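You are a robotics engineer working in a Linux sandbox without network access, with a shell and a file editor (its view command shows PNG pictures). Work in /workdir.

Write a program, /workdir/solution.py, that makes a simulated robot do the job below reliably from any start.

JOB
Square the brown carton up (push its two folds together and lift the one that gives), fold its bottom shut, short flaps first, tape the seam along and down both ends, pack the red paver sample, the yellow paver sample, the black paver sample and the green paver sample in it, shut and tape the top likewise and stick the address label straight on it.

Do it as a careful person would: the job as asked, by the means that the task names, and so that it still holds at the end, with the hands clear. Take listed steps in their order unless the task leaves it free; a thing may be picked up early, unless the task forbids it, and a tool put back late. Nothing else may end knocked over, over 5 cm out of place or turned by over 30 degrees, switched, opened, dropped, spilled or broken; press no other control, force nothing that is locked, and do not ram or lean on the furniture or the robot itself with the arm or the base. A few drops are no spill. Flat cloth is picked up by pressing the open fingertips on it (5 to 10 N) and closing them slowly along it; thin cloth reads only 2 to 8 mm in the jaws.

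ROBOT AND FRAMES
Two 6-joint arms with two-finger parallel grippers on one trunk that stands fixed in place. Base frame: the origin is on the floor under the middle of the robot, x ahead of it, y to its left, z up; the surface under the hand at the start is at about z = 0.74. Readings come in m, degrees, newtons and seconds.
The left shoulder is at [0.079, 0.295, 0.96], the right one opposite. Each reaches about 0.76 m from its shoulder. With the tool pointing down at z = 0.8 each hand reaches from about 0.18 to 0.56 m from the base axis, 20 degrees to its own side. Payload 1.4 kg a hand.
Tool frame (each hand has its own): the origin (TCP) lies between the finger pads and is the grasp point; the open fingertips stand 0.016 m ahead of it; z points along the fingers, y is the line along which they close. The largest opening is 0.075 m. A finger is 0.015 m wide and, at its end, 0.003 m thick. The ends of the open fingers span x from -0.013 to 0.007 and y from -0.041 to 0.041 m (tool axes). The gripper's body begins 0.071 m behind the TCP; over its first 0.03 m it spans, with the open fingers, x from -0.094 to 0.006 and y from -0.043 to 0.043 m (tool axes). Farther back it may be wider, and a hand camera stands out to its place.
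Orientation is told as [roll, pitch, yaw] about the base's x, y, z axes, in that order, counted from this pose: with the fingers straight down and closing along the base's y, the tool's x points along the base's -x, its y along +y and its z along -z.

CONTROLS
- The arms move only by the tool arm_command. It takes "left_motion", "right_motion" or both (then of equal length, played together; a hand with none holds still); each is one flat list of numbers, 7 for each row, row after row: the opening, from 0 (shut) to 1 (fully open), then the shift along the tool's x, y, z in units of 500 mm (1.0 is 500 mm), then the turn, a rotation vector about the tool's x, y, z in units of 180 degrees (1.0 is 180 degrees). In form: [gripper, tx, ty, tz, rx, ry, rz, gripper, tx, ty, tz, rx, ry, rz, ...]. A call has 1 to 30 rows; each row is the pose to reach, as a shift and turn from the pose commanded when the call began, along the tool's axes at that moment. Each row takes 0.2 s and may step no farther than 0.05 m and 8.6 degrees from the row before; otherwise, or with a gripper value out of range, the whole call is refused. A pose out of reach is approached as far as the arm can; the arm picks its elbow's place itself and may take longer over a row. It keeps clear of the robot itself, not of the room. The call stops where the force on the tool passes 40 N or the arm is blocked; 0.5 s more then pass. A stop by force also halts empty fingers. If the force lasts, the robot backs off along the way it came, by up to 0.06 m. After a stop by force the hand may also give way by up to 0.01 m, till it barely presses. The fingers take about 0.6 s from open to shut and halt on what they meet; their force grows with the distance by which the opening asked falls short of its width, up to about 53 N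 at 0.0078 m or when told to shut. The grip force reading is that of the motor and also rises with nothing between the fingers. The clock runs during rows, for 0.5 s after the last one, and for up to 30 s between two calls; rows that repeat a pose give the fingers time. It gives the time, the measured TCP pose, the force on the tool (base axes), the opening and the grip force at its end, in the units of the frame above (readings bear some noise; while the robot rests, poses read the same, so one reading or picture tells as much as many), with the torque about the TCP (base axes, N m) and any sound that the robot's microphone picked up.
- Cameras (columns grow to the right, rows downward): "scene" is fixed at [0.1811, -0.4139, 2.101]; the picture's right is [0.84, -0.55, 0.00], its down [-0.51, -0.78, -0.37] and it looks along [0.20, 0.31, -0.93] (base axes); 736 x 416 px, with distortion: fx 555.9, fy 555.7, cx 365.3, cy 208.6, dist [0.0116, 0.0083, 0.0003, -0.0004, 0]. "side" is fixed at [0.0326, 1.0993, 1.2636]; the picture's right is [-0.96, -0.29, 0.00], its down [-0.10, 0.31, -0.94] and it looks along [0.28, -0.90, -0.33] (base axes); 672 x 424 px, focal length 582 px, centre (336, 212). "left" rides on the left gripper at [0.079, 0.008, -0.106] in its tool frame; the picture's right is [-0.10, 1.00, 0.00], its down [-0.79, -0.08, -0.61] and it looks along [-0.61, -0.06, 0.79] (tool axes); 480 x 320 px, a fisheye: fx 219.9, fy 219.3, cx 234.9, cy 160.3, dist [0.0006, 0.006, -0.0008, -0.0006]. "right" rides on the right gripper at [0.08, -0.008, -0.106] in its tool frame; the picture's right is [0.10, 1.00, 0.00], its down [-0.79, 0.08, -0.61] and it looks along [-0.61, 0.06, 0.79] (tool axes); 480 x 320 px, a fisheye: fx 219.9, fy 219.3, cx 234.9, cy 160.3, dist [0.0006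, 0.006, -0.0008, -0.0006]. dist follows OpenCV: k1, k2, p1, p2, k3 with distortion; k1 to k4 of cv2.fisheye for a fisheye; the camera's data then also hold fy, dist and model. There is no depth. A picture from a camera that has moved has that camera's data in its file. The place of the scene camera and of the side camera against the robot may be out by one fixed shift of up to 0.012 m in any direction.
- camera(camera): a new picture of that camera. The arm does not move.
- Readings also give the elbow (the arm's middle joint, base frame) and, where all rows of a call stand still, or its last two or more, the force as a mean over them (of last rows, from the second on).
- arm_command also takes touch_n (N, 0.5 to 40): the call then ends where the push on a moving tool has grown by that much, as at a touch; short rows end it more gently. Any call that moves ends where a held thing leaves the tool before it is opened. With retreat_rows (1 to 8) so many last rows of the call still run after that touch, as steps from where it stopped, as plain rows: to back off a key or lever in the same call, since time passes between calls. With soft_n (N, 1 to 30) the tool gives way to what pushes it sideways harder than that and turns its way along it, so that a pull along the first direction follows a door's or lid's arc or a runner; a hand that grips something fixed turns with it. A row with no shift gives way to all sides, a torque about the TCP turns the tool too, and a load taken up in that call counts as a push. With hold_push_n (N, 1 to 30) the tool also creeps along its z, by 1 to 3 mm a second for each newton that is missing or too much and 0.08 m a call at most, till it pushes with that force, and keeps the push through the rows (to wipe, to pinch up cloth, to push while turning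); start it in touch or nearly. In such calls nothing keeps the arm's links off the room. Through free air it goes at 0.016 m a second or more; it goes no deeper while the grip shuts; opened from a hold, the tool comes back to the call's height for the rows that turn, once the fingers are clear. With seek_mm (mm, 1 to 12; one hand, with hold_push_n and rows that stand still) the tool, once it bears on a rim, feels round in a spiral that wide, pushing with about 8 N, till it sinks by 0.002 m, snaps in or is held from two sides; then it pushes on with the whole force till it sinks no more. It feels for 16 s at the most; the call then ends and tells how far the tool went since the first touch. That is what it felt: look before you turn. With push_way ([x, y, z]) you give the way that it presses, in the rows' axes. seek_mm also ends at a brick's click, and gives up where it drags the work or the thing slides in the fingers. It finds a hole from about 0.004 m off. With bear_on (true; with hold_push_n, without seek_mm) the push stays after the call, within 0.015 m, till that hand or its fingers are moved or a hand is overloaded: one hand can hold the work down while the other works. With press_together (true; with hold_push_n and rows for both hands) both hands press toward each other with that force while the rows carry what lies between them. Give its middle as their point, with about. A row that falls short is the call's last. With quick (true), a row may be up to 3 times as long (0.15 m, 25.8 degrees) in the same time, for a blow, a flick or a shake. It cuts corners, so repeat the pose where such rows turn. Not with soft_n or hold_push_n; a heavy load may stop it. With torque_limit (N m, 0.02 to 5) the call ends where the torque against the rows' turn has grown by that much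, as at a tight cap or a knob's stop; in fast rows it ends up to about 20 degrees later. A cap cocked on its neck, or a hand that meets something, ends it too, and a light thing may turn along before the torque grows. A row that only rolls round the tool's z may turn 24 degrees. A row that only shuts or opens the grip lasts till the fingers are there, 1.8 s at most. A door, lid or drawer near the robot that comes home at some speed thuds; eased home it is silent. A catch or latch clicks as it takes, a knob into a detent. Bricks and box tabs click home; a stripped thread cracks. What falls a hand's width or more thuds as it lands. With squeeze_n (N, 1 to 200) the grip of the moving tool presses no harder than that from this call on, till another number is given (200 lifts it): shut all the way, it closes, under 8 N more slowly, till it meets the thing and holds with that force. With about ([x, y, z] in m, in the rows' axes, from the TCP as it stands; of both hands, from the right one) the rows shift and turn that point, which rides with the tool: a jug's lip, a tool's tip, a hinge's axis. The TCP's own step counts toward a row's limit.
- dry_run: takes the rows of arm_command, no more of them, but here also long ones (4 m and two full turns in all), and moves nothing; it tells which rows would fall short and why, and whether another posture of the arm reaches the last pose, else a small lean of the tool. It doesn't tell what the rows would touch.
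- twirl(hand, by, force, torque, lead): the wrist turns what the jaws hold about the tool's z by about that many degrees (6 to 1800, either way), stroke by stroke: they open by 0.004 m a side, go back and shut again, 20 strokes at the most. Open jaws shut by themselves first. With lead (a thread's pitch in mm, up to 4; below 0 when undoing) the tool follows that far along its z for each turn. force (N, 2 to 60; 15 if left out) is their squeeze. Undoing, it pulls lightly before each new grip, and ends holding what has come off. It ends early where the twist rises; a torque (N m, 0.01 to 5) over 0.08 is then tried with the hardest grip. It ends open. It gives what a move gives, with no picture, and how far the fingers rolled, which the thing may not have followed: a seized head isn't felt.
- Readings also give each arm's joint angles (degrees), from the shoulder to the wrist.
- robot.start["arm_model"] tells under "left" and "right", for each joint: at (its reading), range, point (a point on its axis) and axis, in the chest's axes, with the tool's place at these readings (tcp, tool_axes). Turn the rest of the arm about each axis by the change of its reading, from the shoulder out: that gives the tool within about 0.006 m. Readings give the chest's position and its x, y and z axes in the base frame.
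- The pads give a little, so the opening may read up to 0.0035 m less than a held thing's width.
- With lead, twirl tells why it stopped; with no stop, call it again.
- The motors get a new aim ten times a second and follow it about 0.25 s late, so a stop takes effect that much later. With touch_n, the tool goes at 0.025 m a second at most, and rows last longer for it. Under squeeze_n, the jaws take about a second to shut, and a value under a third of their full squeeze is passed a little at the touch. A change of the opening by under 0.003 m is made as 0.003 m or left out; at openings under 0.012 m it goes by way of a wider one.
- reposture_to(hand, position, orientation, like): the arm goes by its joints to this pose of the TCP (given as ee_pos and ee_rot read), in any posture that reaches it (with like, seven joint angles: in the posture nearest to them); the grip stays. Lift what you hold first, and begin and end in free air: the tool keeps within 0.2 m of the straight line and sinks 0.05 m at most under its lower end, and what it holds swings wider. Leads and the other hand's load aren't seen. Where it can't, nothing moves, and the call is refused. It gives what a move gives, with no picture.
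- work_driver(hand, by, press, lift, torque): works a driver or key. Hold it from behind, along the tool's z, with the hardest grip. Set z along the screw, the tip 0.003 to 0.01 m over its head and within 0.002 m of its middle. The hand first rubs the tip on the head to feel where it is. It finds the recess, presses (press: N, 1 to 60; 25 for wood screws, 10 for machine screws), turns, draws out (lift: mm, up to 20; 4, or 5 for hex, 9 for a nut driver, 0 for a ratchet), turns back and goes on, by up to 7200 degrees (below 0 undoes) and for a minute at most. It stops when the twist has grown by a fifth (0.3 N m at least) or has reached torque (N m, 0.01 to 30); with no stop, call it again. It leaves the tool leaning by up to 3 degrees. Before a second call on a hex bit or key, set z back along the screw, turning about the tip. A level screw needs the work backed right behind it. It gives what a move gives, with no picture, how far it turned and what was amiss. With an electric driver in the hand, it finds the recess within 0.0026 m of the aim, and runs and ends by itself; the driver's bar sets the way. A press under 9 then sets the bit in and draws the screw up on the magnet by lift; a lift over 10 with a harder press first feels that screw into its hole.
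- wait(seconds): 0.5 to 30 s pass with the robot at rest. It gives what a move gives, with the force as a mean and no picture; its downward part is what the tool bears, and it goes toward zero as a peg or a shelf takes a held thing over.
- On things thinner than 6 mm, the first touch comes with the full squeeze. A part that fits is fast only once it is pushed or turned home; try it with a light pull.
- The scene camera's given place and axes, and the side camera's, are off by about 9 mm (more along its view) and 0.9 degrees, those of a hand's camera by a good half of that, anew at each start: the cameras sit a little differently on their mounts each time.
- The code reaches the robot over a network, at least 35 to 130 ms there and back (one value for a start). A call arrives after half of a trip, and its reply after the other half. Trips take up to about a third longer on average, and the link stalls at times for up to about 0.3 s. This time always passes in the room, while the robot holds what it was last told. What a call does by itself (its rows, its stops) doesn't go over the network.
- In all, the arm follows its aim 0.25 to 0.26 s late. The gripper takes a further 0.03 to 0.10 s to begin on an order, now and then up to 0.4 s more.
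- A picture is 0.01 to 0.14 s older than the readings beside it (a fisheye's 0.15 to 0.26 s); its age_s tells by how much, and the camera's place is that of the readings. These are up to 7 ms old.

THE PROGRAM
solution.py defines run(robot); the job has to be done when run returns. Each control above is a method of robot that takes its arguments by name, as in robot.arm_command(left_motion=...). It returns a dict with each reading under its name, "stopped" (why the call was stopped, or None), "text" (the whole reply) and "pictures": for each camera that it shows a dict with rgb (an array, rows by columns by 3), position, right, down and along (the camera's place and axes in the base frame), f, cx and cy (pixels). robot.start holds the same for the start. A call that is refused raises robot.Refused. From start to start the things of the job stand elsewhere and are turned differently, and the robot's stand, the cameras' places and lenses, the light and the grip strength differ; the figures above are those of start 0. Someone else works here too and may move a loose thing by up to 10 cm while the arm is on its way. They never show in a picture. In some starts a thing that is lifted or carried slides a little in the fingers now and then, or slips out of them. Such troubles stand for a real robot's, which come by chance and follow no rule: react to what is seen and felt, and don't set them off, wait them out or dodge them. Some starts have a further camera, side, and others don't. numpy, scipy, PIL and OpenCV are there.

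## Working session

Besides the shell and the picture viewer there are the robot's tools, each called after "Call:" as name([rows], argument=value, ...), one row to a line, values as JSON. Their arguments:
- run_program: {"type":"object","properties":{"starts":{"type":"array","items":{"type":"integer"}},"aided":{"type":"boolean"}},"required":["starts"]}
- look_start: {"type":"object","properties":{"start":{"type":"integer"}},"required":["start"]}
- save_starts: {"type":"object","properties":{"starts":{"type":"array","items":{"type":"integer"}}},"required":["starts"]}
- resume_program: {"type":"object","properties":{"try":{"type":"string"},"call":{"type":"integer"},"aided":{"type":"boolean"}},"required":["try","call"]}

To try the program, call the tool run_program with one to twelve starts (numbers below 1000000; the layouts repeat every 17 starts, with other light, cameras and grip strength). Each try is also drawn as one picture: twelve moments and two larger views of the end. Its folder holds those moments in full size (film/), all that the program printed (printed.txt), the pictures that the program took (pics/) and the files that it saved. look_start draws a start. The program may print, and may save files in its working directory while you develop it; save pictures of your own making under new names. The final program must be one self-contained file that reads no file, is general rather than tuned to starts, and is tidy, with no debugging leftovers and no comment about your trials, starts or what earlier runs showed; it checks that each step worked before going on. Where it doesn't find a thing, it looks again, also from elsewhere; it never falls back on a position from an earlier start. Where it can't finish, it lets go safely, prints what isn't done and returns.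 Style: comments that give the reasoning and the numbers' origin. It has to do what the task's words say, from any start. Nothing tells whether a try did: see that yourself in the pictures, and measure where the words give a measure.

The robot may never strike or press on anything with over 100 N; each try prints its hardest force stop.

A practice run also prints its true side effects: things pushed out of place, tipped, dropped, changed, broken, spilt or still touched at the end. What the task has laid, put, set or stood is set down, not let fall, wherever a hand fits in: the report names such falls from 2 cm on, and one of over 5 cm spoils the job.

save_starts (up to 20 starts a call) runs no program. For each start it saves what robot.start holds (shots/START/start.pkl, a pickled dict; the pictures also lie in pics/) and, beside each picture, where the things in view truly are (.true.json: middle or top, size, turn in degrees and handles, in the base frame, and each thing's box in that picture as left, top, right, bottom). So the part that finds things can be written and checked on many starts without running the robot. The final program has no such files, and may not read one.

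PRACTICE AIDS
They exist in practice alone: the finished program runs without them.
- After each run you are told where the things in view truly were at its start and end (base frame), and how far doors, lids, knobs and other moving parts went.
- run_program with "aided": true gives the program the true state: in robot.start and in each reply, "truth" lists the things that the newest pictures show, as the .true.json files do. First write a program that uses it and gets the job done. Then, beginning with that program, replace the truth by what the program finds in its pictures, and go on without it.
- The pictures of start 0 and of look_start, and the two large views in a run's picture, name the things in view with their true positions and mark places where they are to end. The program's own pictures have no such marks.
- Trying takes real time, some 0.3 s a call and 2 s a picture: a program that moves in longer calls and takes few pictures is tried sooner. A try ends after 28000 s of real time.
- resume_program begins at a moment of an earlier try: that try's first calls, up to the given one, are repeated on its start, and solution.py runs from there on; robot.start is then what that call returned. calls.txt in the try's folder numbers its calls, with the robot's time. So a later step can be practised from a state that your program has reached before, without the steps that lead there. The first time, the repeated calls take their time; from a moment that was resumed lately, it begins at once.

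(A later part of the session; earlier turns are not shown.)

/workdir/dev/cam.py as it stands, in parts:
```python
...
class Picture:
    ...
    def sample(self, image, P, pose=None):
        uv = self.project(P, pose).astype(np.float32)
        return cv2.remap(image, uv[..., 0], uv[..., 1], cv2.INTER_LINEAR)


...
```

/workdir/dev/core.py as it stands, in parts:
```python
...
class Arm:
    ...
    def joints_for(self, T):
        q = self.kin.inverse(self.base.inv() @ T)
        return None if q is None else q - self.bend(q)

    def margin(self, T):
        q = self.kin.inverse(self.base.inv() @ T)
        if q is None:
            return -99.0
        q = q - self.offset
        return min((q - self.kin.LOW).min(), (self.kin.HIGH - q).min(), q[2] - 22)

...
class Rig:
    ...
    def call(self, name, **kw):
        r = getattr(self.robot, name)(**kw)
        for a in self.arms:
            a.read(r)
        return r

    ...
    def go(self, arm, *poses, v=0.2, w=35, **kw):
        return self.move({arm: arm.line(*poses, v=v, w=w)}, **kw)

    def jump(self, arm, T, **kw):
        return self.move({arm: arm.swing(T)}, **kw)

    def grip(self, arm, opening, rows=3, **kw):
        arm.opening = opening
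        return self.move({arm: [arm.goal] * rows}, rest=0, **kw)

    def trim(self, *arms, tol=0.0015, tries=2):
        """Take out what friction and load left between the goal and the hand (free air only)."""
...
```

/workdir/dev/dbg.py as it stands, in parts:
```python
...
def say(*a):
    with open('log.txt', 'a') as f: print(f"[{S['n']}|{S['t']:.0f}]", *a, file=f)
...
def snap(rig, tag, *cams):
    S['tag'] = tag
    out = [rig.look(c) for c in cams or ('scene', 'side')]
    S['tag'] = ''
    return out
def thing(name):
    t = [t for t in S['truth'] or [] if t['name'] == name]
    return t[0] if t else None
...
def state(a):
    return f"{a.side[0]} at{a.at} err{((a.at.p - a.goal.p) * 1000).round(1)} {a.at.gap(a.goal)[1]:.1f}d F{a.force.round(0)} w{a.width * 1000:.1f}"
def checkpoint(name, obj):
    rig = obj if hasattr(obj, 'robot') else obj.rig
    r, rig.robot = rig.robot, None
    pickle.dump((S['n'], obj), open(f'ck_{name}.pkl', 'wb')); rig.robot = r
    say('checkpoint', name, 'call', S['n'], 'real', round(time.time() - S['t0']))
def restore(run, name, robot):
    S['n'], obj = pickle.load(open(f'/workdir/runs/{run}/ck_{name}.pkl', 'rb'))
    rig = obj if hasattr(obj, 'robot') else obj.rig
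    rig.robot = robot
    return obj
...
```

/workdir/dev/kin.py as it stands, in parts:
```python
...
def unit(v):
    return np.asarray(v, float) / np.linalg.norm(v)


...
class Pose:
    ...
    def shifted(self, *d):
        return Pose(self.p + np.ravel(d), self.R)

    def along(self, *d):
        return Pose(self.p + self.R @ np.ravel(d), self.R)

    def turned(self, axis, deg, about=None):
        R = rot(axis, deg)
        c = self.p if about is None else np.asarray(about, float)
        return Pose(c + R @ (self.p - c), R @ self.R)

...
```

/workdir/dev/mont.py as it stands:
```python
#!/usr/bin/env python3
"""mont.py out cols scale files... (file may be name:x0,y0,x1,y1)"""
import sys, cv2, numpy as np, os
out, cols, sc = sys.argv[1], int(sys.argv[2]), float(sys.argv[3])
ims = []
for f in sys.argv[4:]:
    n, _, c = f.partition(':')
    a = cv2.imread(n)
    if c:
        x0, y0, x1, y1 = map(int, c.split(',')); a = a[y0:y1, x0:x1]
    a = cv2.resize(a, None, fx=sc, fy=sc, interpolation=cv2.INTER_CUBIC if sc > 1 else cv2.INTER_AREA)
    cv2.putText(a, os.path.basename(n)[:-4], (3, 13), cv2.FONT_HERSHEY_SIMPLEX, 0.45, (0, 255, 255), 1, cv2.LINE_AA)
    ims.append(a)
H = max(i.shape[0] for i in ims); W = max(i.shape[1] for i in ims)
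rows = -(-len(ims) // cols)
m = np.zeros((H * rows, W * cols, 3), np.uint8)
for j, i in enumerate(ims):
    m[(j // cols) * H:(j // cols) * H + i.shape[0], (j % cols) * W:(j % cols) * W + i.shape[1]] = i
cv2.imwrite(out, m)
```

View /workdir/start0/pics/000_scene.png

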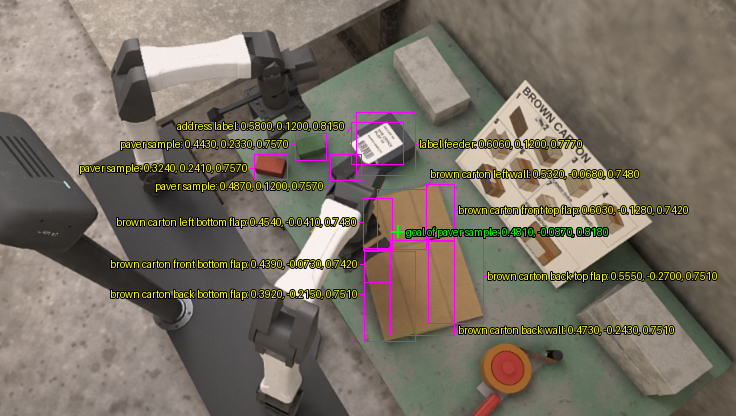

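```bash
cd /workdir; ls runs/007_start9 runs/007_start9/*/; cat runs/007_start9/log.txt; python dev/mont.py v/a.png 3 0.8 runs/007_start9/p*side.png; python - <<'E'
import pickle,json
d,t=pickle.load(open(sorted(__import__('glob').glob('/workdir/runs/007_start9/p*right.pk'))[-1],'rb'))
for x in t: print(x)
E
```

```text
runs/007_start9:
calls.txt
ck_sq.pkl
film
film.png
log.txt
p038_touch_side.pk
p038_touch_side.png
p039_touch_right.pk
p039_touch_right.png
p041_th0.1_side.pk
p041_th0.1_side.png
p042_th0.1_right.pk
p042_th0.1_right.png
p044_th10_side.pk
p044_th10_side.png
p045_th10_right.pk
p045_th10_right.png
p047_th30_side.pk
p047_th30_side.png
p048_th30_right.pk
p048_th30_right.png
p050_th60_side.pk
p050_th60_side.png
p051_th60_right.pk
p051_th60_right.png
p053_th90_side.pk
p053_th90_side.png
p054_th90_right.pk
p054_th90_right.png
p056_th112_side.pk
p056_th112_side.png
p057_th112_right.pk
p057_th112_right.png
p059_free_side.pk
p059_free_side.png
p060_free_right.pk
p060_free_right.png
p062_free_right.pk
p062_free_right.png
pics
printed.txt
solution.py
trace.txt

runs/007_start9/film/:
00_0s.png
01_6s.png
02_21s.png
03_30s.png
04_35s.png
05_41s.png
06_55s.png
07_62s.png
08_67s.png
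09_73s.png
10_90s.png
11_90s.png

runs/007_start9/pics/:
047_side.json
047_side.png
048_right.json
048_right.png
051_side.json
051_side.png
052_right.json
052_right.png
054_side.json
054_side.png
055_right.json
055_right.png
057_side.json
057_side.png
058_right.json
058_right.png
061_side.json
061_side.png
062_right.json
062_right.png
065_side.json
065_side.png
066_right.json
066_right.png
068_side.json
068_side.png
069_right.json
069_right.png
072_side.json
072_side.png
073_right.json
073_right.png
076_right.json
076_right.png
[36|58] l at(0.4073 0.1046 0.7629 | -35.3 -0.2 -0.4) err[ 0.3 -3.4  9.5] 0.6d F[-7. -0. 11.] w0.0 r at(0.4105 -0.3055 0.7562 | 22.1 -1.1 0.4) err[ 3.5 -0.2  1.2] 1.2d F[-2. -0.  0.] w0.0
[37|59] l at(0.4101 0.0948 0.7520 | -35.0 0.5 1.0) err[ 3.1  2.7 -1.5] 1.1d F[3. 2. 4.] w0.0 r at(0.4073 -0.2940 0.7537 | 21.6 0.0 -0.9) err[ 0.3 -4.7 -1.3] 1.0d F[-2. -1.  0.] w0.0
[39|59] carton ([0.41, -0.027, 0.742], -90.0, 0) in ([0.368, -0.027, 0.818], -90.0) | bw=178 lw=2 rw=2 rbf=-0 lbf=0 Kbf=0 fbf=0 ltf=0
[42|62] 0.1 l at(0.4101 0.0939 0.7523 | -34.8 0.9 1.7) err[ 3.1  7.8 -1.2] 1.9d F[1. 4. 4.] w0.0 r at(0.4081 -0.2913 0.7537 | 20.7 -0.2 -0.6) err[ 1.1 -8.  -1.5] 1.5d F[-0. -3.  1.] w0.0 carton ([0.41, -0.025, 0.742], -90.0, 0) in ([0.368, -0.025, 0.819], -90.0) | bw=178 lw=2 rw=2 rbf=-0 lbf=0 Kbf=0 fbf=0 ltf=0
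[45|64] 10 l at(0.4102 0.0938 0.7526 | -34.8 0.8 1.6) err[ 3.2  7.8 -0.9] 1.8d F[2. 3. 4.] w0.0 r at(0.4057 -0.2903 0.7742 | 20.3 0.7 -0.4) err[-1.3 -9.3 -6.1] 1.8d F[ 2. -3. -2.] w0.0 carton ([0.409, -0.025, 0.748], -90.0, 3) in ([0.367, -0.021, 0.824], -90.0) | bw=178 lw=2 rw=2 rbf=-0 lbf=0 Kbf=0 fbf=0 ltf=0
[48|66] 30 l at(0.4102 0.0940 0.7526 | -34.8 0.7 1.4) err[ 3.2  7.9 -0.9] 1.6d F[1. 3. 6.] w0.0 r at(0.4056 -0.2845 0.8114 | 18.2 0.4 -0.4) err[ -1.4 -20.4  -6.6] 3.9d F[ 0. -5. -2.] w0.0 carton ([0.409, -0.024, 0.759], -90.0, 9) in ([0.367, -0.012, 0.835], -90.0) | bw=178 lw=2 rw=2 rbf=-0 lbf=0 Kbf=0 fbf=0 ltf=0 ftf=0
[51|70] 60 l at(0.4102 0.0943 0.7524 | -34.9 0.4 1.0) err[ 3.2  8.2 -1.1] 1.1d F[2. 5. 6.] w0.0 r at(0.4072 -0.2725 0.8444 | 9.5 -0.3 -0.6) err[  0.2 -60.7  -7. ] 12.5d F[  0. -15.   2.] w0.0 carton ([0.41, -0.021, 0.768], -90.0, 14) in ([0.368, -0.003, 0.843], -90.0) | bw=178 lw=2 rw=2 rbf=-0 lbf=0 Kbf=0 fbf=0 ltf=0 ftf=0
[54|73] 90 l at(0.4109 0.1015 0.7524 | -33.7 0.3 1.1) err[ 3.9 15.5 -1.1] 1.7d F[1. 8. 7.] w0.0 r at(0.4126 -0.2528 0.8655 | -1.6 -1.7 -0.7) err[   5.6 -112.6   -5.5] 23.6d F[  1. -25.   7.] w0.0 carton ([0.412, -0.011, 0.775], -89.0, 17) in ([0.369, 0.011, 0.848], -89.0) | bw=178 lw=2 rw=2 rbf=-0 lbf=0 Kbf=0 fbf=0 ltf=0 ftf=0
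[57|76] 112 l at(0.4112 0.1052 0.7528 | -33.0 0.8 2.0) err[ 4.2 19.2 -0.7] 2.9d F[1. 9. 6.] w0.0 r at(0.4135 -0.1141 0.8640 | 15.3 -2.1 -0.6) err[  6.5 -27.4   3.7] 7.0d F[-1. -5.  5.] w0.0 carton ([0.414, -0.019, 0.744], -88.0, 1) in ([0.372, -0.022, 0.821], -88.0) | bw=77 lw=103 rw=103 rbf=-0 lbf=-0 fbf=0 Kbf=0 rtf=-0 ltf=4
[60|79] carton ([0.409, -0.014, 0.742], -90.0, 0) in ([0.367, -0.014, 0.818], -90.0) | bw=121 lw=59 rw=59 rbf=-0 lbf=-0 Kbf=0 fbf=0 ltf=1 ftf=0
[61|90] ODD wait ['left_mean force: [0.72, 6.93, 6.38]', 'right_mean force: [-0.36, -0.13, -0.91]']
[62|90] carton ([0.41, -0.015, 0.742], -90.0, 0) in ([0.368, -0.015, 0.818], -90.0) | bw=121 lw=59 rw=59 rbf=-0 lbf=-0 Kbf=0 fbf=0 ltf=1 ftf=0
[62|90] checkpoint sq call 62 real 93
[62|90] end real 93
{'name': 'brown carton', 'centre': [0.41, -0.015, 0.742], 'size': [0.22, 0.096, 0.004], 'yaw': -90.0, 'tilt': 0, 'foot_top_z': [0.74, 0.744]}
{'name': 'paver sample', 'centre': [0.312, 0.151, 0.757], 'size': [0.045, 0.075, 0.035], 'yaw': -53.0, 'tilt': 0, 'foot_top_z': [0.74, 0.775]}
{'name': 'brown carton inside', 'top': [0.368, -0.015, 0.818], 'size': [0.208, 0.138], 'yaw': -90.0}
{'name': 'paver sample', 'centre': [0.493, 0.338, 0.757], 'size': [0.045, 0.075, 0.035], 'yaw': -121.0, 'tilt': 0, 'foot_top_z': [0.74, 0.775]}
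{'name': 'paver sample', 'centre': [0.422, 0.204, 0.757], 'size': [0.045, 0.075, 0.035], 'yaw': -15.0, 'tilt': 0, 'foot_top_z': [0.74, 0.775]}
{'name': 'paver sample', 'centre': [0.299, 0.344, 0.757], 'size': [0.045, 0.075, 0.035], 'yaw': 126.0, 'tilt': 0, 'foot_top_z': [0.74, 0.775]}
{'name': 'address label', 'centre': [0.53, 0.22, 0.815], 'size': [0.076, 0.114, 0.0], 'yaw': -90.0, 'tilt': 0, 'foot_top_z': [0.814, 0.816]}
{'name': 'brown carton right wall', 'centre': [0.409, -0.165, 0.807], 'moves': 'turns', 'axis': [-1.0, 0.0, 0.0], 'pivot': [0.409, -0.125, 0.744], 'now': 59.3, 'shut_open': [90.0, 0.0]}
{'name': 'brown carton left wall', 'centre': [0.41, 0.058, 0.809], 'moves': 'turns', 'axis': [-1.0, 0.0, 0.0], 'pivot': [0.41, 0.018, 0.873], 'now': 59.3, 'shut_open': [90.0, 0.0]}
{'name': 'brown carton right bottom flap', 'centre': [0.327, -0.165, 0.807], 'handles': [[0.297, -0.153, 0.786]], 'moves': 'turns', 'axis': [0.0, 0.51, -0.86], 'pivot': [0.365, -0.165, 0.807], 'now': -0.0, 'shut_open': [90.0, 0.0]}
{'name': 'brown carton left bottom flap', 'centre': [0.327, 0.058, 0.809], 'handles': [[0.298, 0.046, 0.83]], 'moves': 'turns', 'axis': [0.0, -0.51, 0.86], 'pivot': [0.366, 0.058, 0.809], 'now': -0.0, 'shut_open': [90.0, 0.0]}
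{'name': 'brown carton left top flap', 'centre': [0.492, 0.057, 0.809], 'handles': [[0.522, 0.056, 0.808]], 'moves': 'turns', 'axis': [0.0, 0.51, -0.86], 'pivot': [0.454, 0.058, 0.809], 'now': 1.3, 'shut_open': [90.0, 0.0]}
{'name': 'brown carton back wall', 'centre': [0.41, -0.092, 0.875], 'moves': 'turns', 'axis': [-1.0, 0.0, 0.0], 'pivot': [0.409, -0.202, 0.873], 'now': 120.7, 'shut_open': [90.0, 0.0]}
{'name': 'brown carton back bottom flap', 'centre': [0.323, -0.091, 0.875], 'handles': [[0.293, -0.127, 0.875]], 'moves': 'turns', 'axis': [0.0, -1.0, 0.0], 'pivot': [0.361, -0.092, 0.875], 'now': 0.0, 'shut_open': [90.0, 0.0]}
{'name': 'brown carton front bottom flap', 'centre': [0.323, -0.015, 0.742], 'handles': [[0.294, 0.021, 0.742]], 'moves': 'turns', 'axis': [0.0, 1.0, 0.0], 'pivot': [0.362, -0.015, 0.742], 'now': 0.2, 'shut_open': [90.0, 0.0]}
{'name': 'brown carton front top flap', 'centre': [0.496, -0.015, 0.742], 'handles': [[0.526, -0.016, 0.742]], 'moves': 'turns', 'axis': [0.0, -1.0, 0.0], 'pivot': [0.458, -0.015, 0.742], 'now': 0.3, 'shut_open': [90.0, 0.0]}
```

View /workdir/v/a.png

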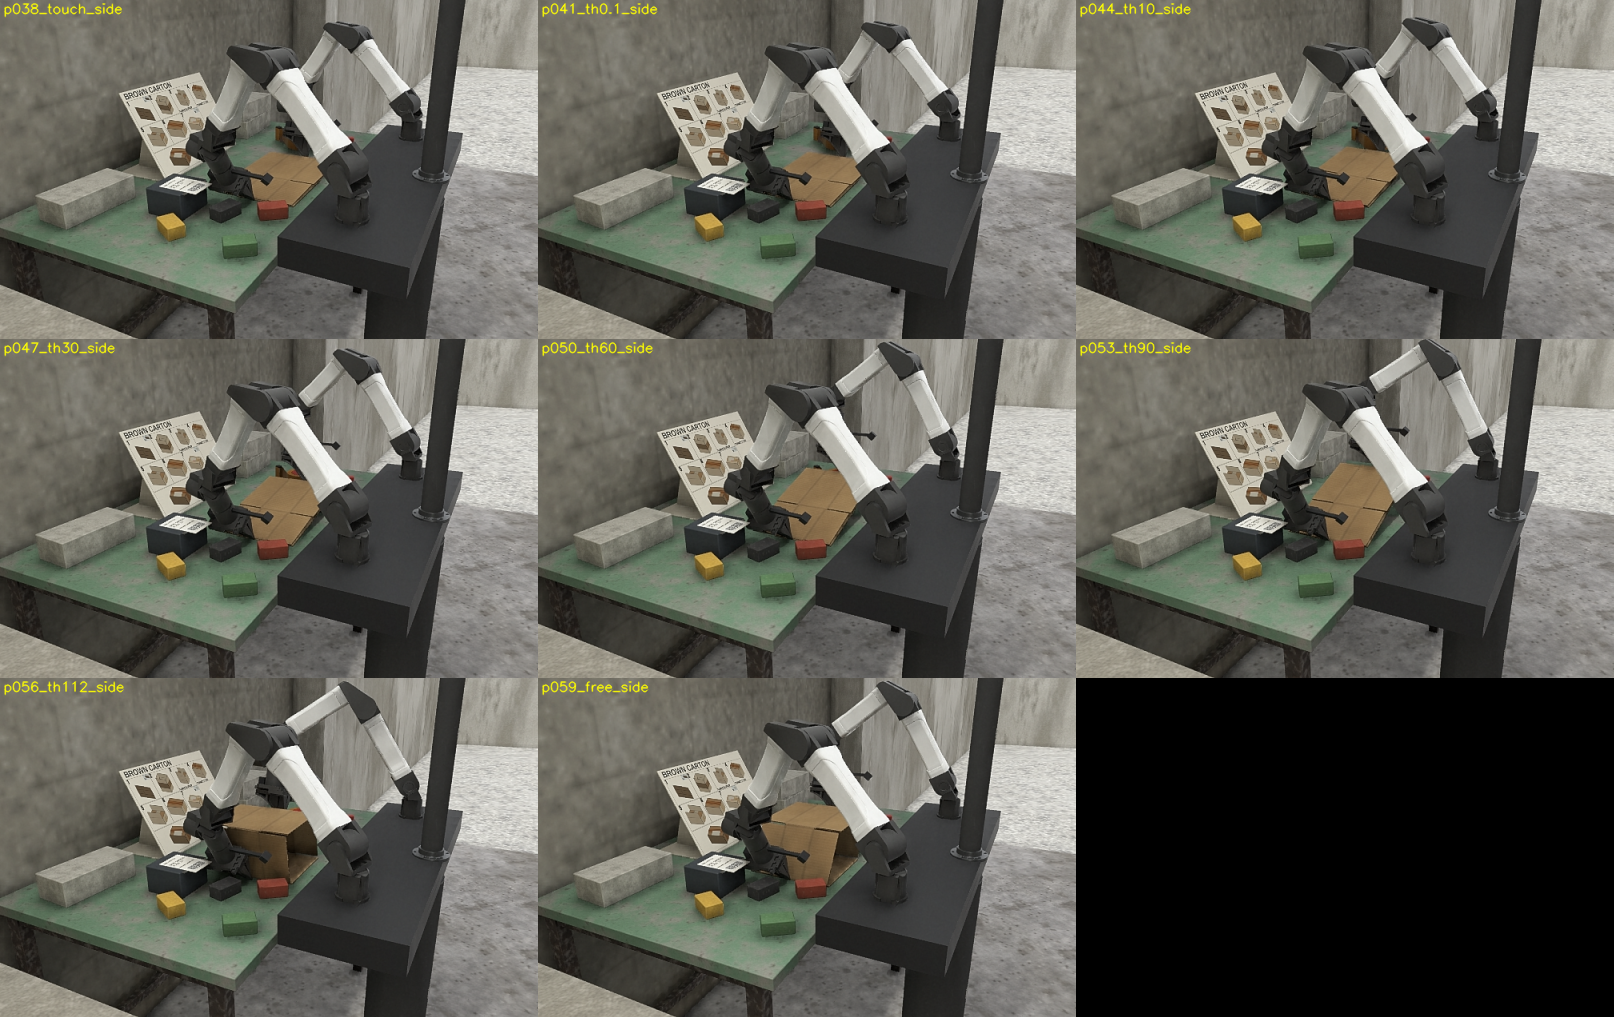

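```bash
cd /workdir; ls v runs/003_start2 | head -80; python - <<'E'
import json,glob
for s in range(17):
    t=json.load(open(f'shots/{s}/pics/000_scene.true.json')) if glob.glob(f'shots/{s}/pics/000_scene.true.json') else None
    if t is None: print(glob.glob(f'shots/{s}/*')); break
    L=t if isinstance(t,list) else t.get('things',t)
    for x in L:
        if 'gun' in x['name']: print(s,x)
E
```

```text
runs/003_start2:
calls.txt
film
film.png
log.pkl
pics
printed.txt
solution.py

v:
a.png
board.png
cal.pkl
ref15.png
ref2.png
ref5.png
res15.pkl
res2.pkl
res5.pkl
scene0.png
scene1.png
scene2.png
side0.png
```

```bash
cd /workdir; ls shots/0/pics runs/003_start2/pics runs/002_start2/pics| head -90; python - <<'E'
import pickle
for s in (0,1,3,7,9,12,13,16):
    L=pickle.load(open(f'runs/005_start{s}/log.pkl','rb'))
    for e in L:
        g=[t for t in e['truth'] if 'gun' in t['name']]
        if g: print(s,e['cam'],g); break
E
```

```text
runs/002_start2/pics:
000_left.json
000_left.png
000_right.json
000_right.png
000_scene.json
000_scene.png
000_side.json
000_side.png
004_right.json
004_right.png
007_right.json
007_right.png
010_right.json
010_right.png
013_right.json
013_right.png
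014_scene.json
014_scene.png
015_side.json
015_side.png

runs/003_start2/pics:
000_left.json
000_left.png
000_right.json
000_right.png
000_scene.json
000_scene.png
000_side.json
000_side.png

shots/0/pics:
000_left.json
000_left.png
000_left.true.json
000_right.json
000_right.png
000_right.true.json
000_scene.json
000_scene.png
000_scene.true.json
000_side.json
000_side.png
000_side.true.json
0 scene [{'name': 'red tape gun', 'centre': [0.484, -0.526, 0.769], 'size': [0.307, 0.125, 0.058], 'yaw': 10.0, 'tilt': 0, 'foot_top_z': [0.74, 0.798], 'handles': [[0.395, -0.559, 0.769]]}]
1 scene [{'name': 'red tape gun', 'centre': [0.484, -0.576, 0.769], 'size': [0.307, 0.125, 0.058], 'yaw': 10.0, 'tilt': 0, 'foot_top_z': [0.74, 0.798], 'handles': [[0.395, -0.609, 0.769]]}]
3 scene [{'name': 'red tape gun', 'centre': [0.433, -0.499, 0.769], 'size': [0.307, 0.125, 0.058], 'yaw': 14.0, 'tilt': 0, 'foot_top_z': [0.74, 0.798], 'handles': [[0.347, -0.54, 0.769]]}]
7 left [{'name': 'red tape gun', 'centre': [0.494, -0.454, 0.769], 'size': [0.307, 0.125, 0.058], 'yaw': -6.0, 'tilt': 0, 'foot_top_z': [0.74, 0.798], 'handles': [[0.4, -0.461, 0.769]]}]
9 scene [{'name': 'red tape gun', 'centre': [0.434, -0.426, 0.769], 'size': [0.307, 0.125, 0.058], 'yaw': 10.0, 'tilt': 0, 'foot_top_z': [0.74, 0.798], 'handles': [[0.345, -0.459, 0.769]]}]
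12 left [{'name': 'red tape gun', 'centre': [0.534, -0.476, 0.769], 'size': [0.307, 0.125, 0.058], 'yaw': 10.0, 'tilt': 0, 'foot_top_z': [0.74, 0.798], 'handles': [[0.445, -0.509, 0.769]]}]
13 scene [{'name': 'red tape gun', 'centre': [0.469, -0.502, 0.769], 'size': [0.307, 0.125, 0.058], 'yaw': 17.0, 'tilt': 0, 'foot_top_z': [0.74, 0.798], 'handles': [[0.385, -0.546, 0.769]]}]
16 left [{'name': 'red tape gun', 'centre': [0.493, -0.516, 0.769], 'size': [0.307, 0.125, 0.058], 'yaw': 30.0, 'tilt': 0, 'foot_top_z': [0.74, 0.798], 'handles': [[0.421, -0.578, 0.769]]}]
```

```bash
cd /workdir; cat > solution.py <<'E'
import sys
sys.path.insert(0, '/workdir/dev')
from core import *
from dbg import *
def cam_pose(arm, eye, target, down):
    z = unit(np.asarray(target) - eye); x = unit(np.cross(down, z)); y = np.cross(z, x)
    return Pose(eye, np.column_stack([x, y, z])) @ arm.mount.inv()
@guarded
def run(robot):
    rig = restore('006_start9', 'cal', robot); L, R = rig.arms
    G = Pose((0.434, -0.426, 0.769), rot(Z, 10))
    pics = []
    views = [((0.10, 0, 0.20), (0.10, 0.0, 0)), ((-0.05, 0, 0.22), (-0.02, 0.0, 0)), ((0.0, 0.12, 0.13), (0.12, 0.02, 0)), ((0.02, -0.12, 0.13), (0.10, 0.0, 0)), ((0.10, 0.15, 0.13), (0.12, 0.02, 0)), ((-0.08, 0.13, 0.14), (-0.05, 0.0, 0)), ((-0.1, -0.13, 0.14), (-0.05, 0.0, 0))]
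    for eye, tgt in views:
        best = None
        for a in range(0, 360, 10):
            for tilt in (0, 10, 20, 30):
                T = cam_pose(R, G @ vec(*eye), G @ vec(*tgt), rot(Z, a) @ X)
                C = T @ R.mount
                T = T.turned(C.R[:, 0], -tilt, C.p)
                s = min(R.margin(T), 10) + min((T @ vec(0, 0, 0.016))[2] - 0.83, 0) * 1000 - tilt * 0.05 - abs(R.joints_for(T)[5]) * 0.01 if R.margin(T) > 0 else -99
                if best is None or s > best[0]: best = s, T
        say(best)
        if best[0] < 0: continue
        rig.jump(R, best[1]); pics += snap(rig, 'gun', 'right')
    import pickle; pickle.dump(pics, open('gunpics.pkl', 'wb'))
E
```

```text
(no output)
```

Call:
resume_program(try="006_start9", call=32, aided=true)

```text
start 9: the program ran to its end; ended at 77 s after 14 calls; force stops 0; side effects: none; picture: runs/008_start9/film.png
truly, at the start (base frame, m): brown carton middle [0.41, -0.025, 0.742], turned -90.0 degrees; paver sample middle [0.312, 0.151, 0.757], turned -53.0 degrees; brown carton inside top [0.368, -0.025, 0.818], turned -90.0 degrees; paver sample middle [0.493, 0.338, 0.757], turned -121.0 degrees; paver sample middle [0.422, 0.204, 0.757], turned -15.0 degrees; paver sample middle [0.299, 0.344, 0.757], turned 126.0 degrees; address label middle [0.53, 0.22, 0.815], turned -90.0 degrees; brown carton left bottom flap middle [0.328, 0.01, 0.748], turned to 0.0 degrees (shut 90.0, open 0.0); brown carton front bottom flap middle [0.324, -0.025, 0.742], turned to 0.0 degrees (shut 90.0, open 0.0); brown carton back bottom flap middle [0.324, -0.175, 0.751], turned to 0.0 degrees (shut 90.0, open 0.0); brown carton left wall middle [0.41, 0.01, 0.748], turned to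 2.0 degrees (shut 90.0, open 0.0); brown carton back wall middle [0.41, -0.175, 0.751], turned to 178.0 degrees (shut 90.0, open 0.0); brown carton left top flap middle [0.492, 0.01, 0.748], turned to 0.0 degrees (shut 90.0, open 0.0); brown carton front top flap middle [0.496, -0.025, 0.742], turned to 0.0 degrees (shut 90.0, open 0.0); label feeder middle [0.556, 0.22, 0.777], turned -90.0 degrees; brown carton back top flap middle [0.496, -0.175, 0.751], turned to 0.0 degrees (shut 90.0, open 0.0)
truly, at the end (base frame, m): brown carton middle [0.41, -0.025, 0.742], turned -90.0 degrees; paver sample middle [0.312, 0.151, 0.757], turned -53.0 degrees; brown carton inside top [0.368, -0.025, 0.818], turned -90.0 degrees; paver sample middle [0.493, 0.338, 0.757], turned -121.0 degrees; paver sample middle [0.422, 0.204, 0.757], turned -15.0 degrees; paver sample middle [0.299, 0.344, 0.757], turned 126.0 degrees; address label middle [0.53, 0.22, 0.815], turned -90.0 degrees; red tape gun middle [0.434, -0.426, 0.769], turned 10.0 degrees; brown carton right wall middle [0.41, -0.21, 0.744], turned to 2.0 degrees (shut 90.0, open 0.0); brown carton right bottom flap middle [0.328, -0.21, 0.744], turned to -0.0 degrees (shut 90.0, open 0.0); brown carton back wall middle [0.41, -0.175, 0.751], turned to 178.0 degrees (shut 90.0, open 0.0); brown carton back bottom flap middle [0.324, -0.175, 0.751], turned to 0.0 degrees (shut 90.0, open 0.0); brown carton back top flap middle [0.496, -0.175, 0.751], turned to 0.0 degrees (shut 90.0, open 0.0); cement brick middle [0.765, -0.525, 0.845], turned -92.0 degrees; cement brick middle [0.76, -0.52, 0.775], turned -87.0 degrees; brown carton front bottom flap middle [0.324, -0.025, 0.742], turned to 0.0 degrees (shut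 90.0, open 0.0)
truly, parts that move: brown carton left bottom flap turns from 90 (shut) to 0 (open) degrees: 0 at the start, 0 to 0 on the way, 0 at the end; brown carton front bottom flap turns from 90 (shut) to 0 (open) degrees: 0 at the start, 0 to 0 on the way, 0 at the end; brown carton back bottom flap turns from 90 (shut) to 0 (open) degrees: 0 at the start, 0 to 0 on the way, 0 at the end; brown carton left wall turns from 90 (shut) to 0 (open) degrees: 2 at the start, 2 to 2 on the way, 2 at the end; brown carton back wall turns from 90 (shut) to 0 (open) degrees: 178 at the start, 178 to 178 on the way, 178 at the end; brown carton left top flap turns from 90 (shut) to 0 (open) degrees: 0 at the start, 0 to 0 on the way, 0 at the end; brown carton front top flap turns from 90 (shut) to 0 (open) degrees: 0 at the start, 0 to 0 on the way, 0 at the end; brown carton back top flap turns from 90 (shut) to 0 (open) degrees: 0 at the start, 0 to 0 on the way, 0 at the end
```

```bash
cd /workdir; cat runs/008_start9/log.txt; python dev/mont.py v/a.png 3 1.3 runs/008_start9/p*gun_right.png
```

```text
[32|0] (np.float64(4.240236537999506), (0.5415 -0.3491 0.8423 | -0.5 8.2 75.0))
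[34|53] (np.float64(9.631453679640595), (0.3939 -0.4375 0.8491 | -7.4 30.9 31.8))
[36|56] (np.float64(8.484024507051169), (0.5417 -0.3460 0.8577 | -23.9 -37.0 0.9))
[38|60] (np.float64(7.735792337985701), (0.5360 -0.4213 0.8585 | 13.1 -38.1 48.1))
[40|64] (np.float64(8.039143955491626), (0.5759 -0.3710 0.8469 | -20.6 -32.9 -42.7))
[42|69] (np.float64(8.285290024728534), (0.4192 -0.4021 0.8453 | -30.4 -24.3 -21.4))
[44|72] (np.float64(7.501483440151615), (0.3946 -0.4448 0.8608 | 14.4 -34.4 57.7))
[46|77] end real 46
```

View /workdir/v/a.png

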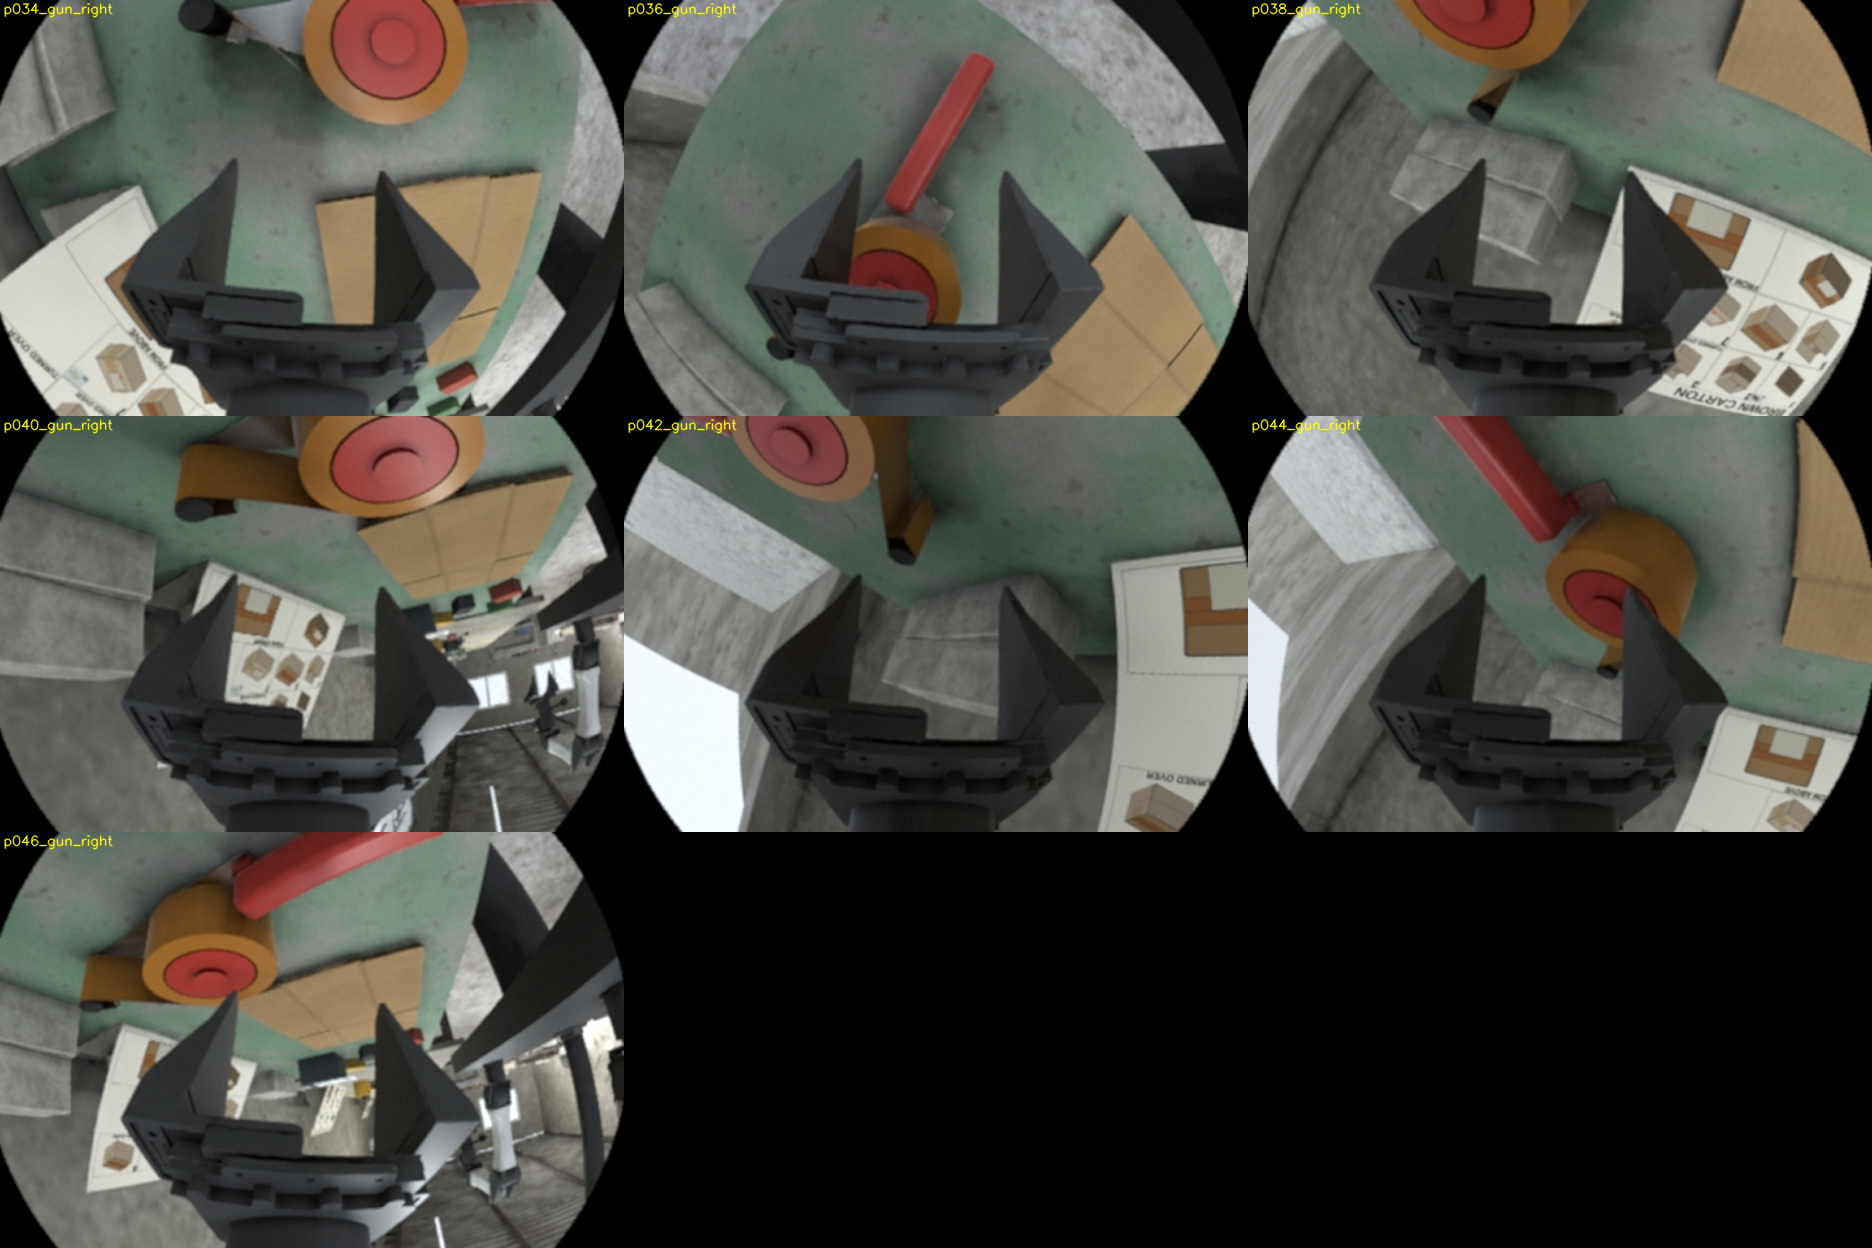

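```bash
cd /workdir; cat > dev/an_gun.py <<'E'
import sys; sys.path.insert(0,'/workdir/dev')
from core import *
import pickle
pics=pickle.load(open('/workdir/runs/008_start9/gunpics.pkl','rb'))
G = Pose((0.434, -0.426, 0), rot(Z, 10))
st=0.0004
xs=np.arange(-0.18,0.18,st); ys=np.arange(0.09,-0.09,-st)
out=[]
for i,z in ((0,0.795),(0,0.743),(1,0.783),(3,0.795),(4,0.795),(6,0.783)):
    P=np.stack([*np.meshgrid(xs,ys),np.full((len(ys),len(xs)),z)],-1)
    a=pics[i].sample(pics[i].rgb,G@P)[...,::-1].copy()
    a=np.clip((a/255.)**0.7*255,0,255).astype(np.uint8)
    for x in np.arange(-0.16,0.17,0.02):
        u=int((x+0.18)/st); cv2.putText(a,f'{x*1000:.0f}',(u-10,12),0,0.35,(0,255,255))
        for y in np.arange(-0.08,0.09,0.02): cv2.circle(a,(u,int((0.09-y)/st)),1,(0,255,255),-1)
    for y in np.arange(-0.08,0.09,0.02): cv2.putText(a,f'{y*1000:.0f}',(2,int((0.09-y)/st)+4),0,0.35,(0,255,255))
    c=G.inv()@pics[i].pose.p
    cv2.putText(a,f'{i} z={z} cam {c.round(3)}',(50,440),0,0.5,(255,255,0))
    out.append(a)
cv2.imwrite('/workdir/v/a.png',np.vstack([np.hstack(out[i:i+2]) for i in (0,2,4)]))
E
python dev/an_gun.py
```

```text
(no output)
```

View /workdir/v/a.png

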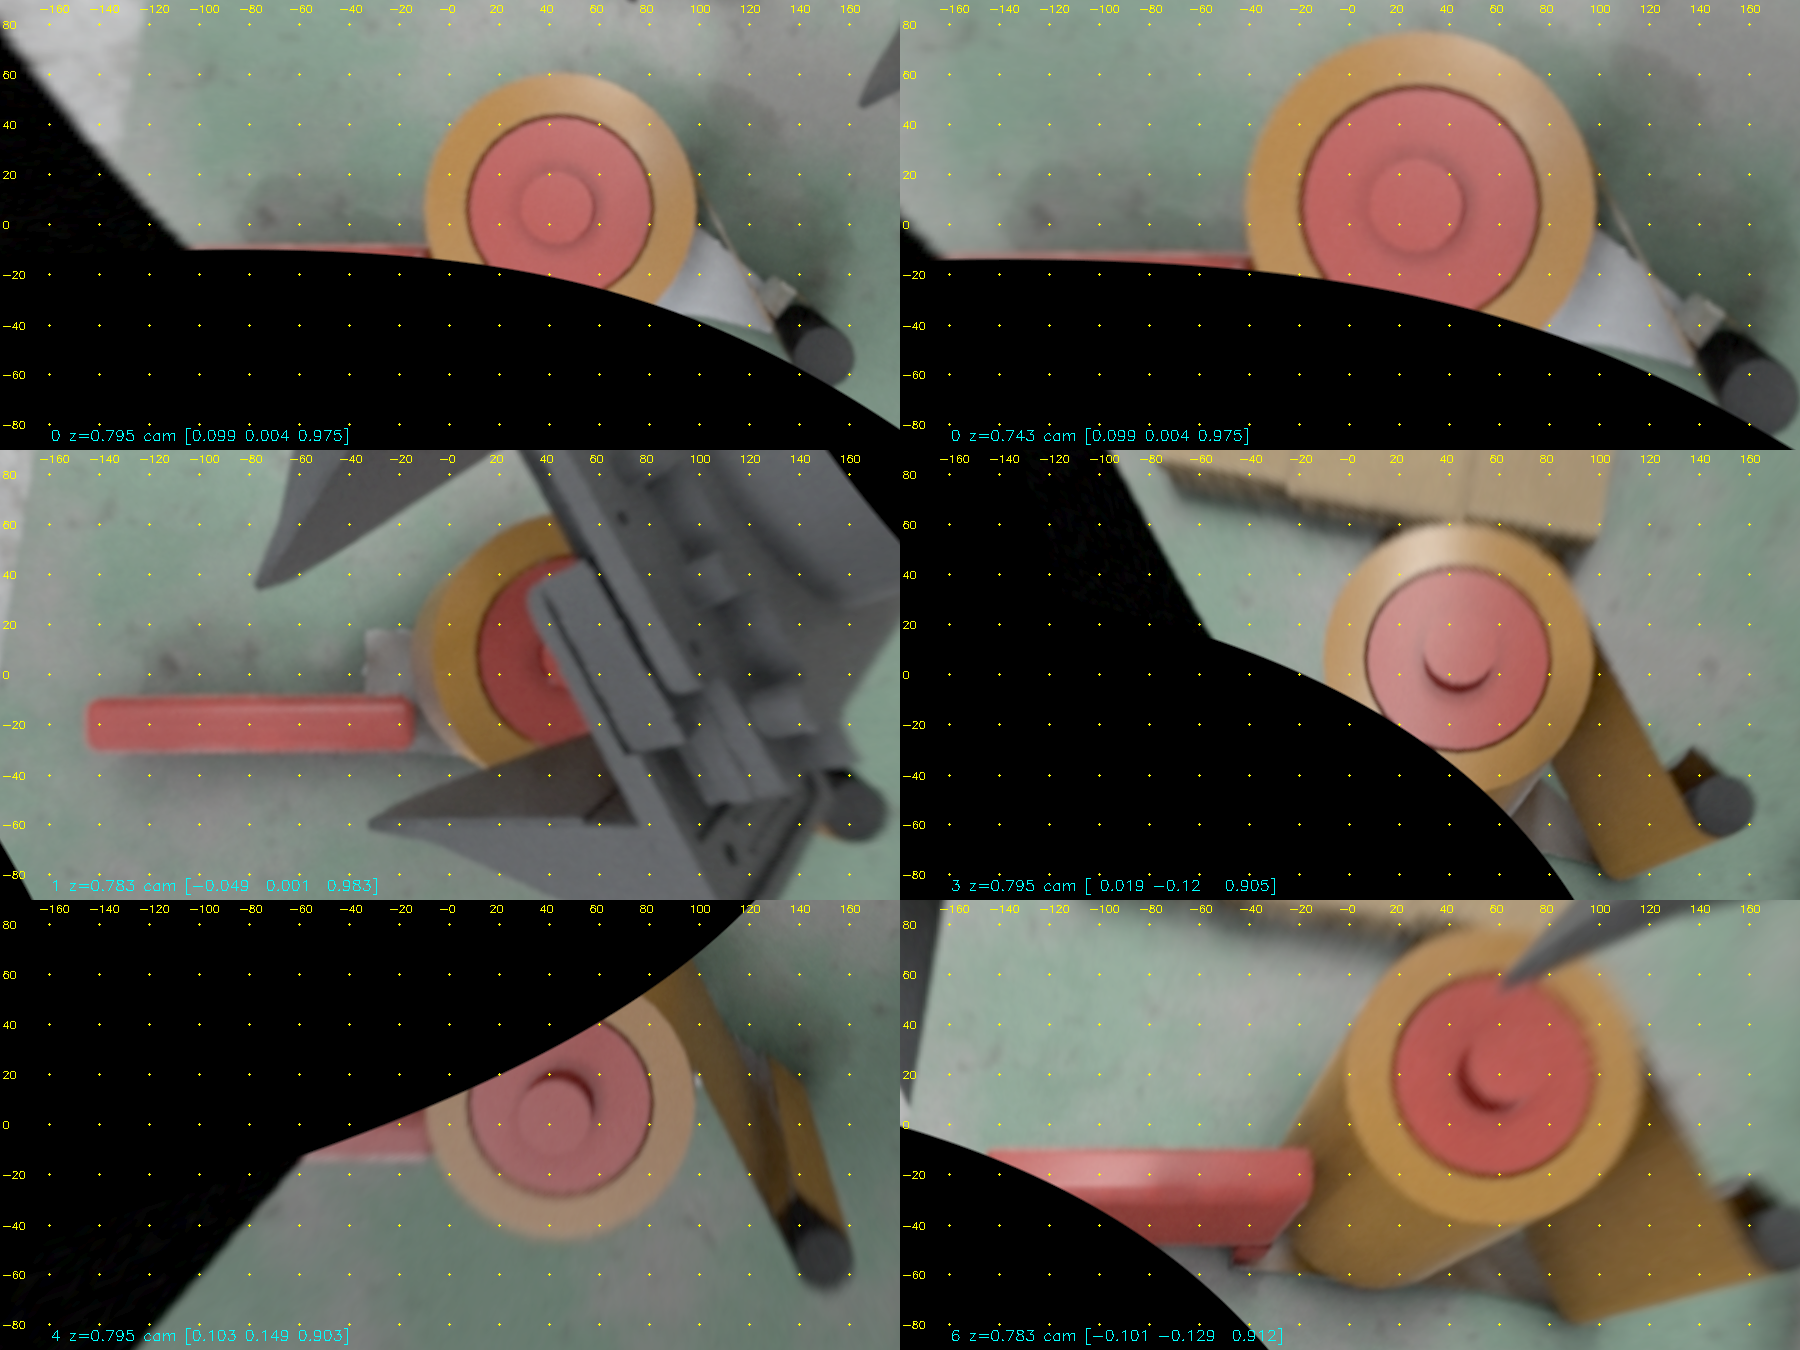

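```bash
cd /workdir
cat >> dev/dbg.py <<'E'
def cam_pose(arm, eye, target, free=lambda T: True):
    """A reachable hand pose whose camera sits at eye and sees target in the upper middle of its picture."""
    from kin import Pose, unit, rot, X, Z
    best = None
    z = unit(np.asarray(target) - eye)
    x0 = unit(np.cross(z, Z + 0.01 * X))
    for a in range(0, 360, 10):
        x = rot(z, a) @ x0
        for tilt in (10, 20):
            C = Pose(eye, np.column_stack([x, np.cross(z, x), z])).turned(x, -tilt)
            T = C @ arm.mount.inv()
            if arm.margin(T) > 2 and free(T):
                s = min(arm.margin(T), 10) - abs(arm.joints_for(T)[5]) * 0.02
                if best is None or s > best[0]: best = s, T
    return best and best[1]
E
cat > solution.py <<'E'
import sys
sys.path.insert(0, '/workdir/dev')
from core import *
from dbg import *
def gs(): 
    t = thing('red tape gun'); return t and (t['centre'], t['yaw'], t['tilt'], t['handles'])
def mean(rig, a):
    r = rig.call('wait', seconds=1.0); return r[a.side + '_mean force'], a.torque
@guarded
def run(robot):
    rig = restore('006_start9', 'cal', robot); L, R = rig.arms
    G = Pose((0.434, -0.426, 0.769), rot(Z, 10)).along(0.150, -0.053, 0)
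    A = Pose((-0.19, 0.033, -0.006), DOWN); B = Pose((-0.19, 0.033, -0.006), rot(Z, 180) @ DOWN)
    R.opening = 0.7
    rig.jump(R, (G @ A).shifted(0, 0, 0.1)); rig.go(R, G @ A, v=0.1); rig.trim(R); say(state(R), mean(rig, R))
    rig.grip(R, 0, rows=5); say(state(R), R.squeeze)
    rig.go(R, (G @ A).shifted(0, 0, 0.06), v=0.05); say(state(R), mean(rig, R)); snap(rig, 'liftA', 'scene', 'right'); say(gs())
    G2 = G.turned(Z, 55, G @ vec(-0.105, 0.06, 0)).shifted(0.0, -0.05, 0)
    rig.go(R, (G2 @ A).shifted(0, 0, 0.06), v=0.1); say(state(R), mean(rig, R))
    rig.go(R, G2 @ A, v=0.05); say(state(R)); rig.grip(R, 0.7)
    rig.go(R, R.goal.shifted(0, 0, 0.1)); snap(rig, 'down', 'scene'); say(gs(), G2.along(-0.15, 0.053, 0))
    say(R.joints_for(G2 @ B))
    rig.jump(R, (G2 @ B).shifted(0, 0, 0.1), ); rig.go(R, G2 @ B, v=0.1); rig.trim(R); say(state(R), mean(rig, R))
    rig.grip(R, 0, rows=5); say(state(R), R.squeeze)
    rig.go(R, (G2 @ B).shifted(0, 0, 0.2), v=0.08); say(state(R), mean(rig, R)); snap(rig, 'liftB', 'scene', 'right'); say(gs())
    U = Pose((0.41, -0.2, 0.86), np.column_stack([-Z, -Y, -X]))
    rig.jump(R, U @ B); say(state(R), mean(rig, R)); snap(rig, 'up', 'scene', 'side', 'right'); say(gs(), R.at @ B.inv() @ vec(-0.15, 0.053, 0))
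    checkpoint('gun', rig)
E
```

```text
(no output)
```

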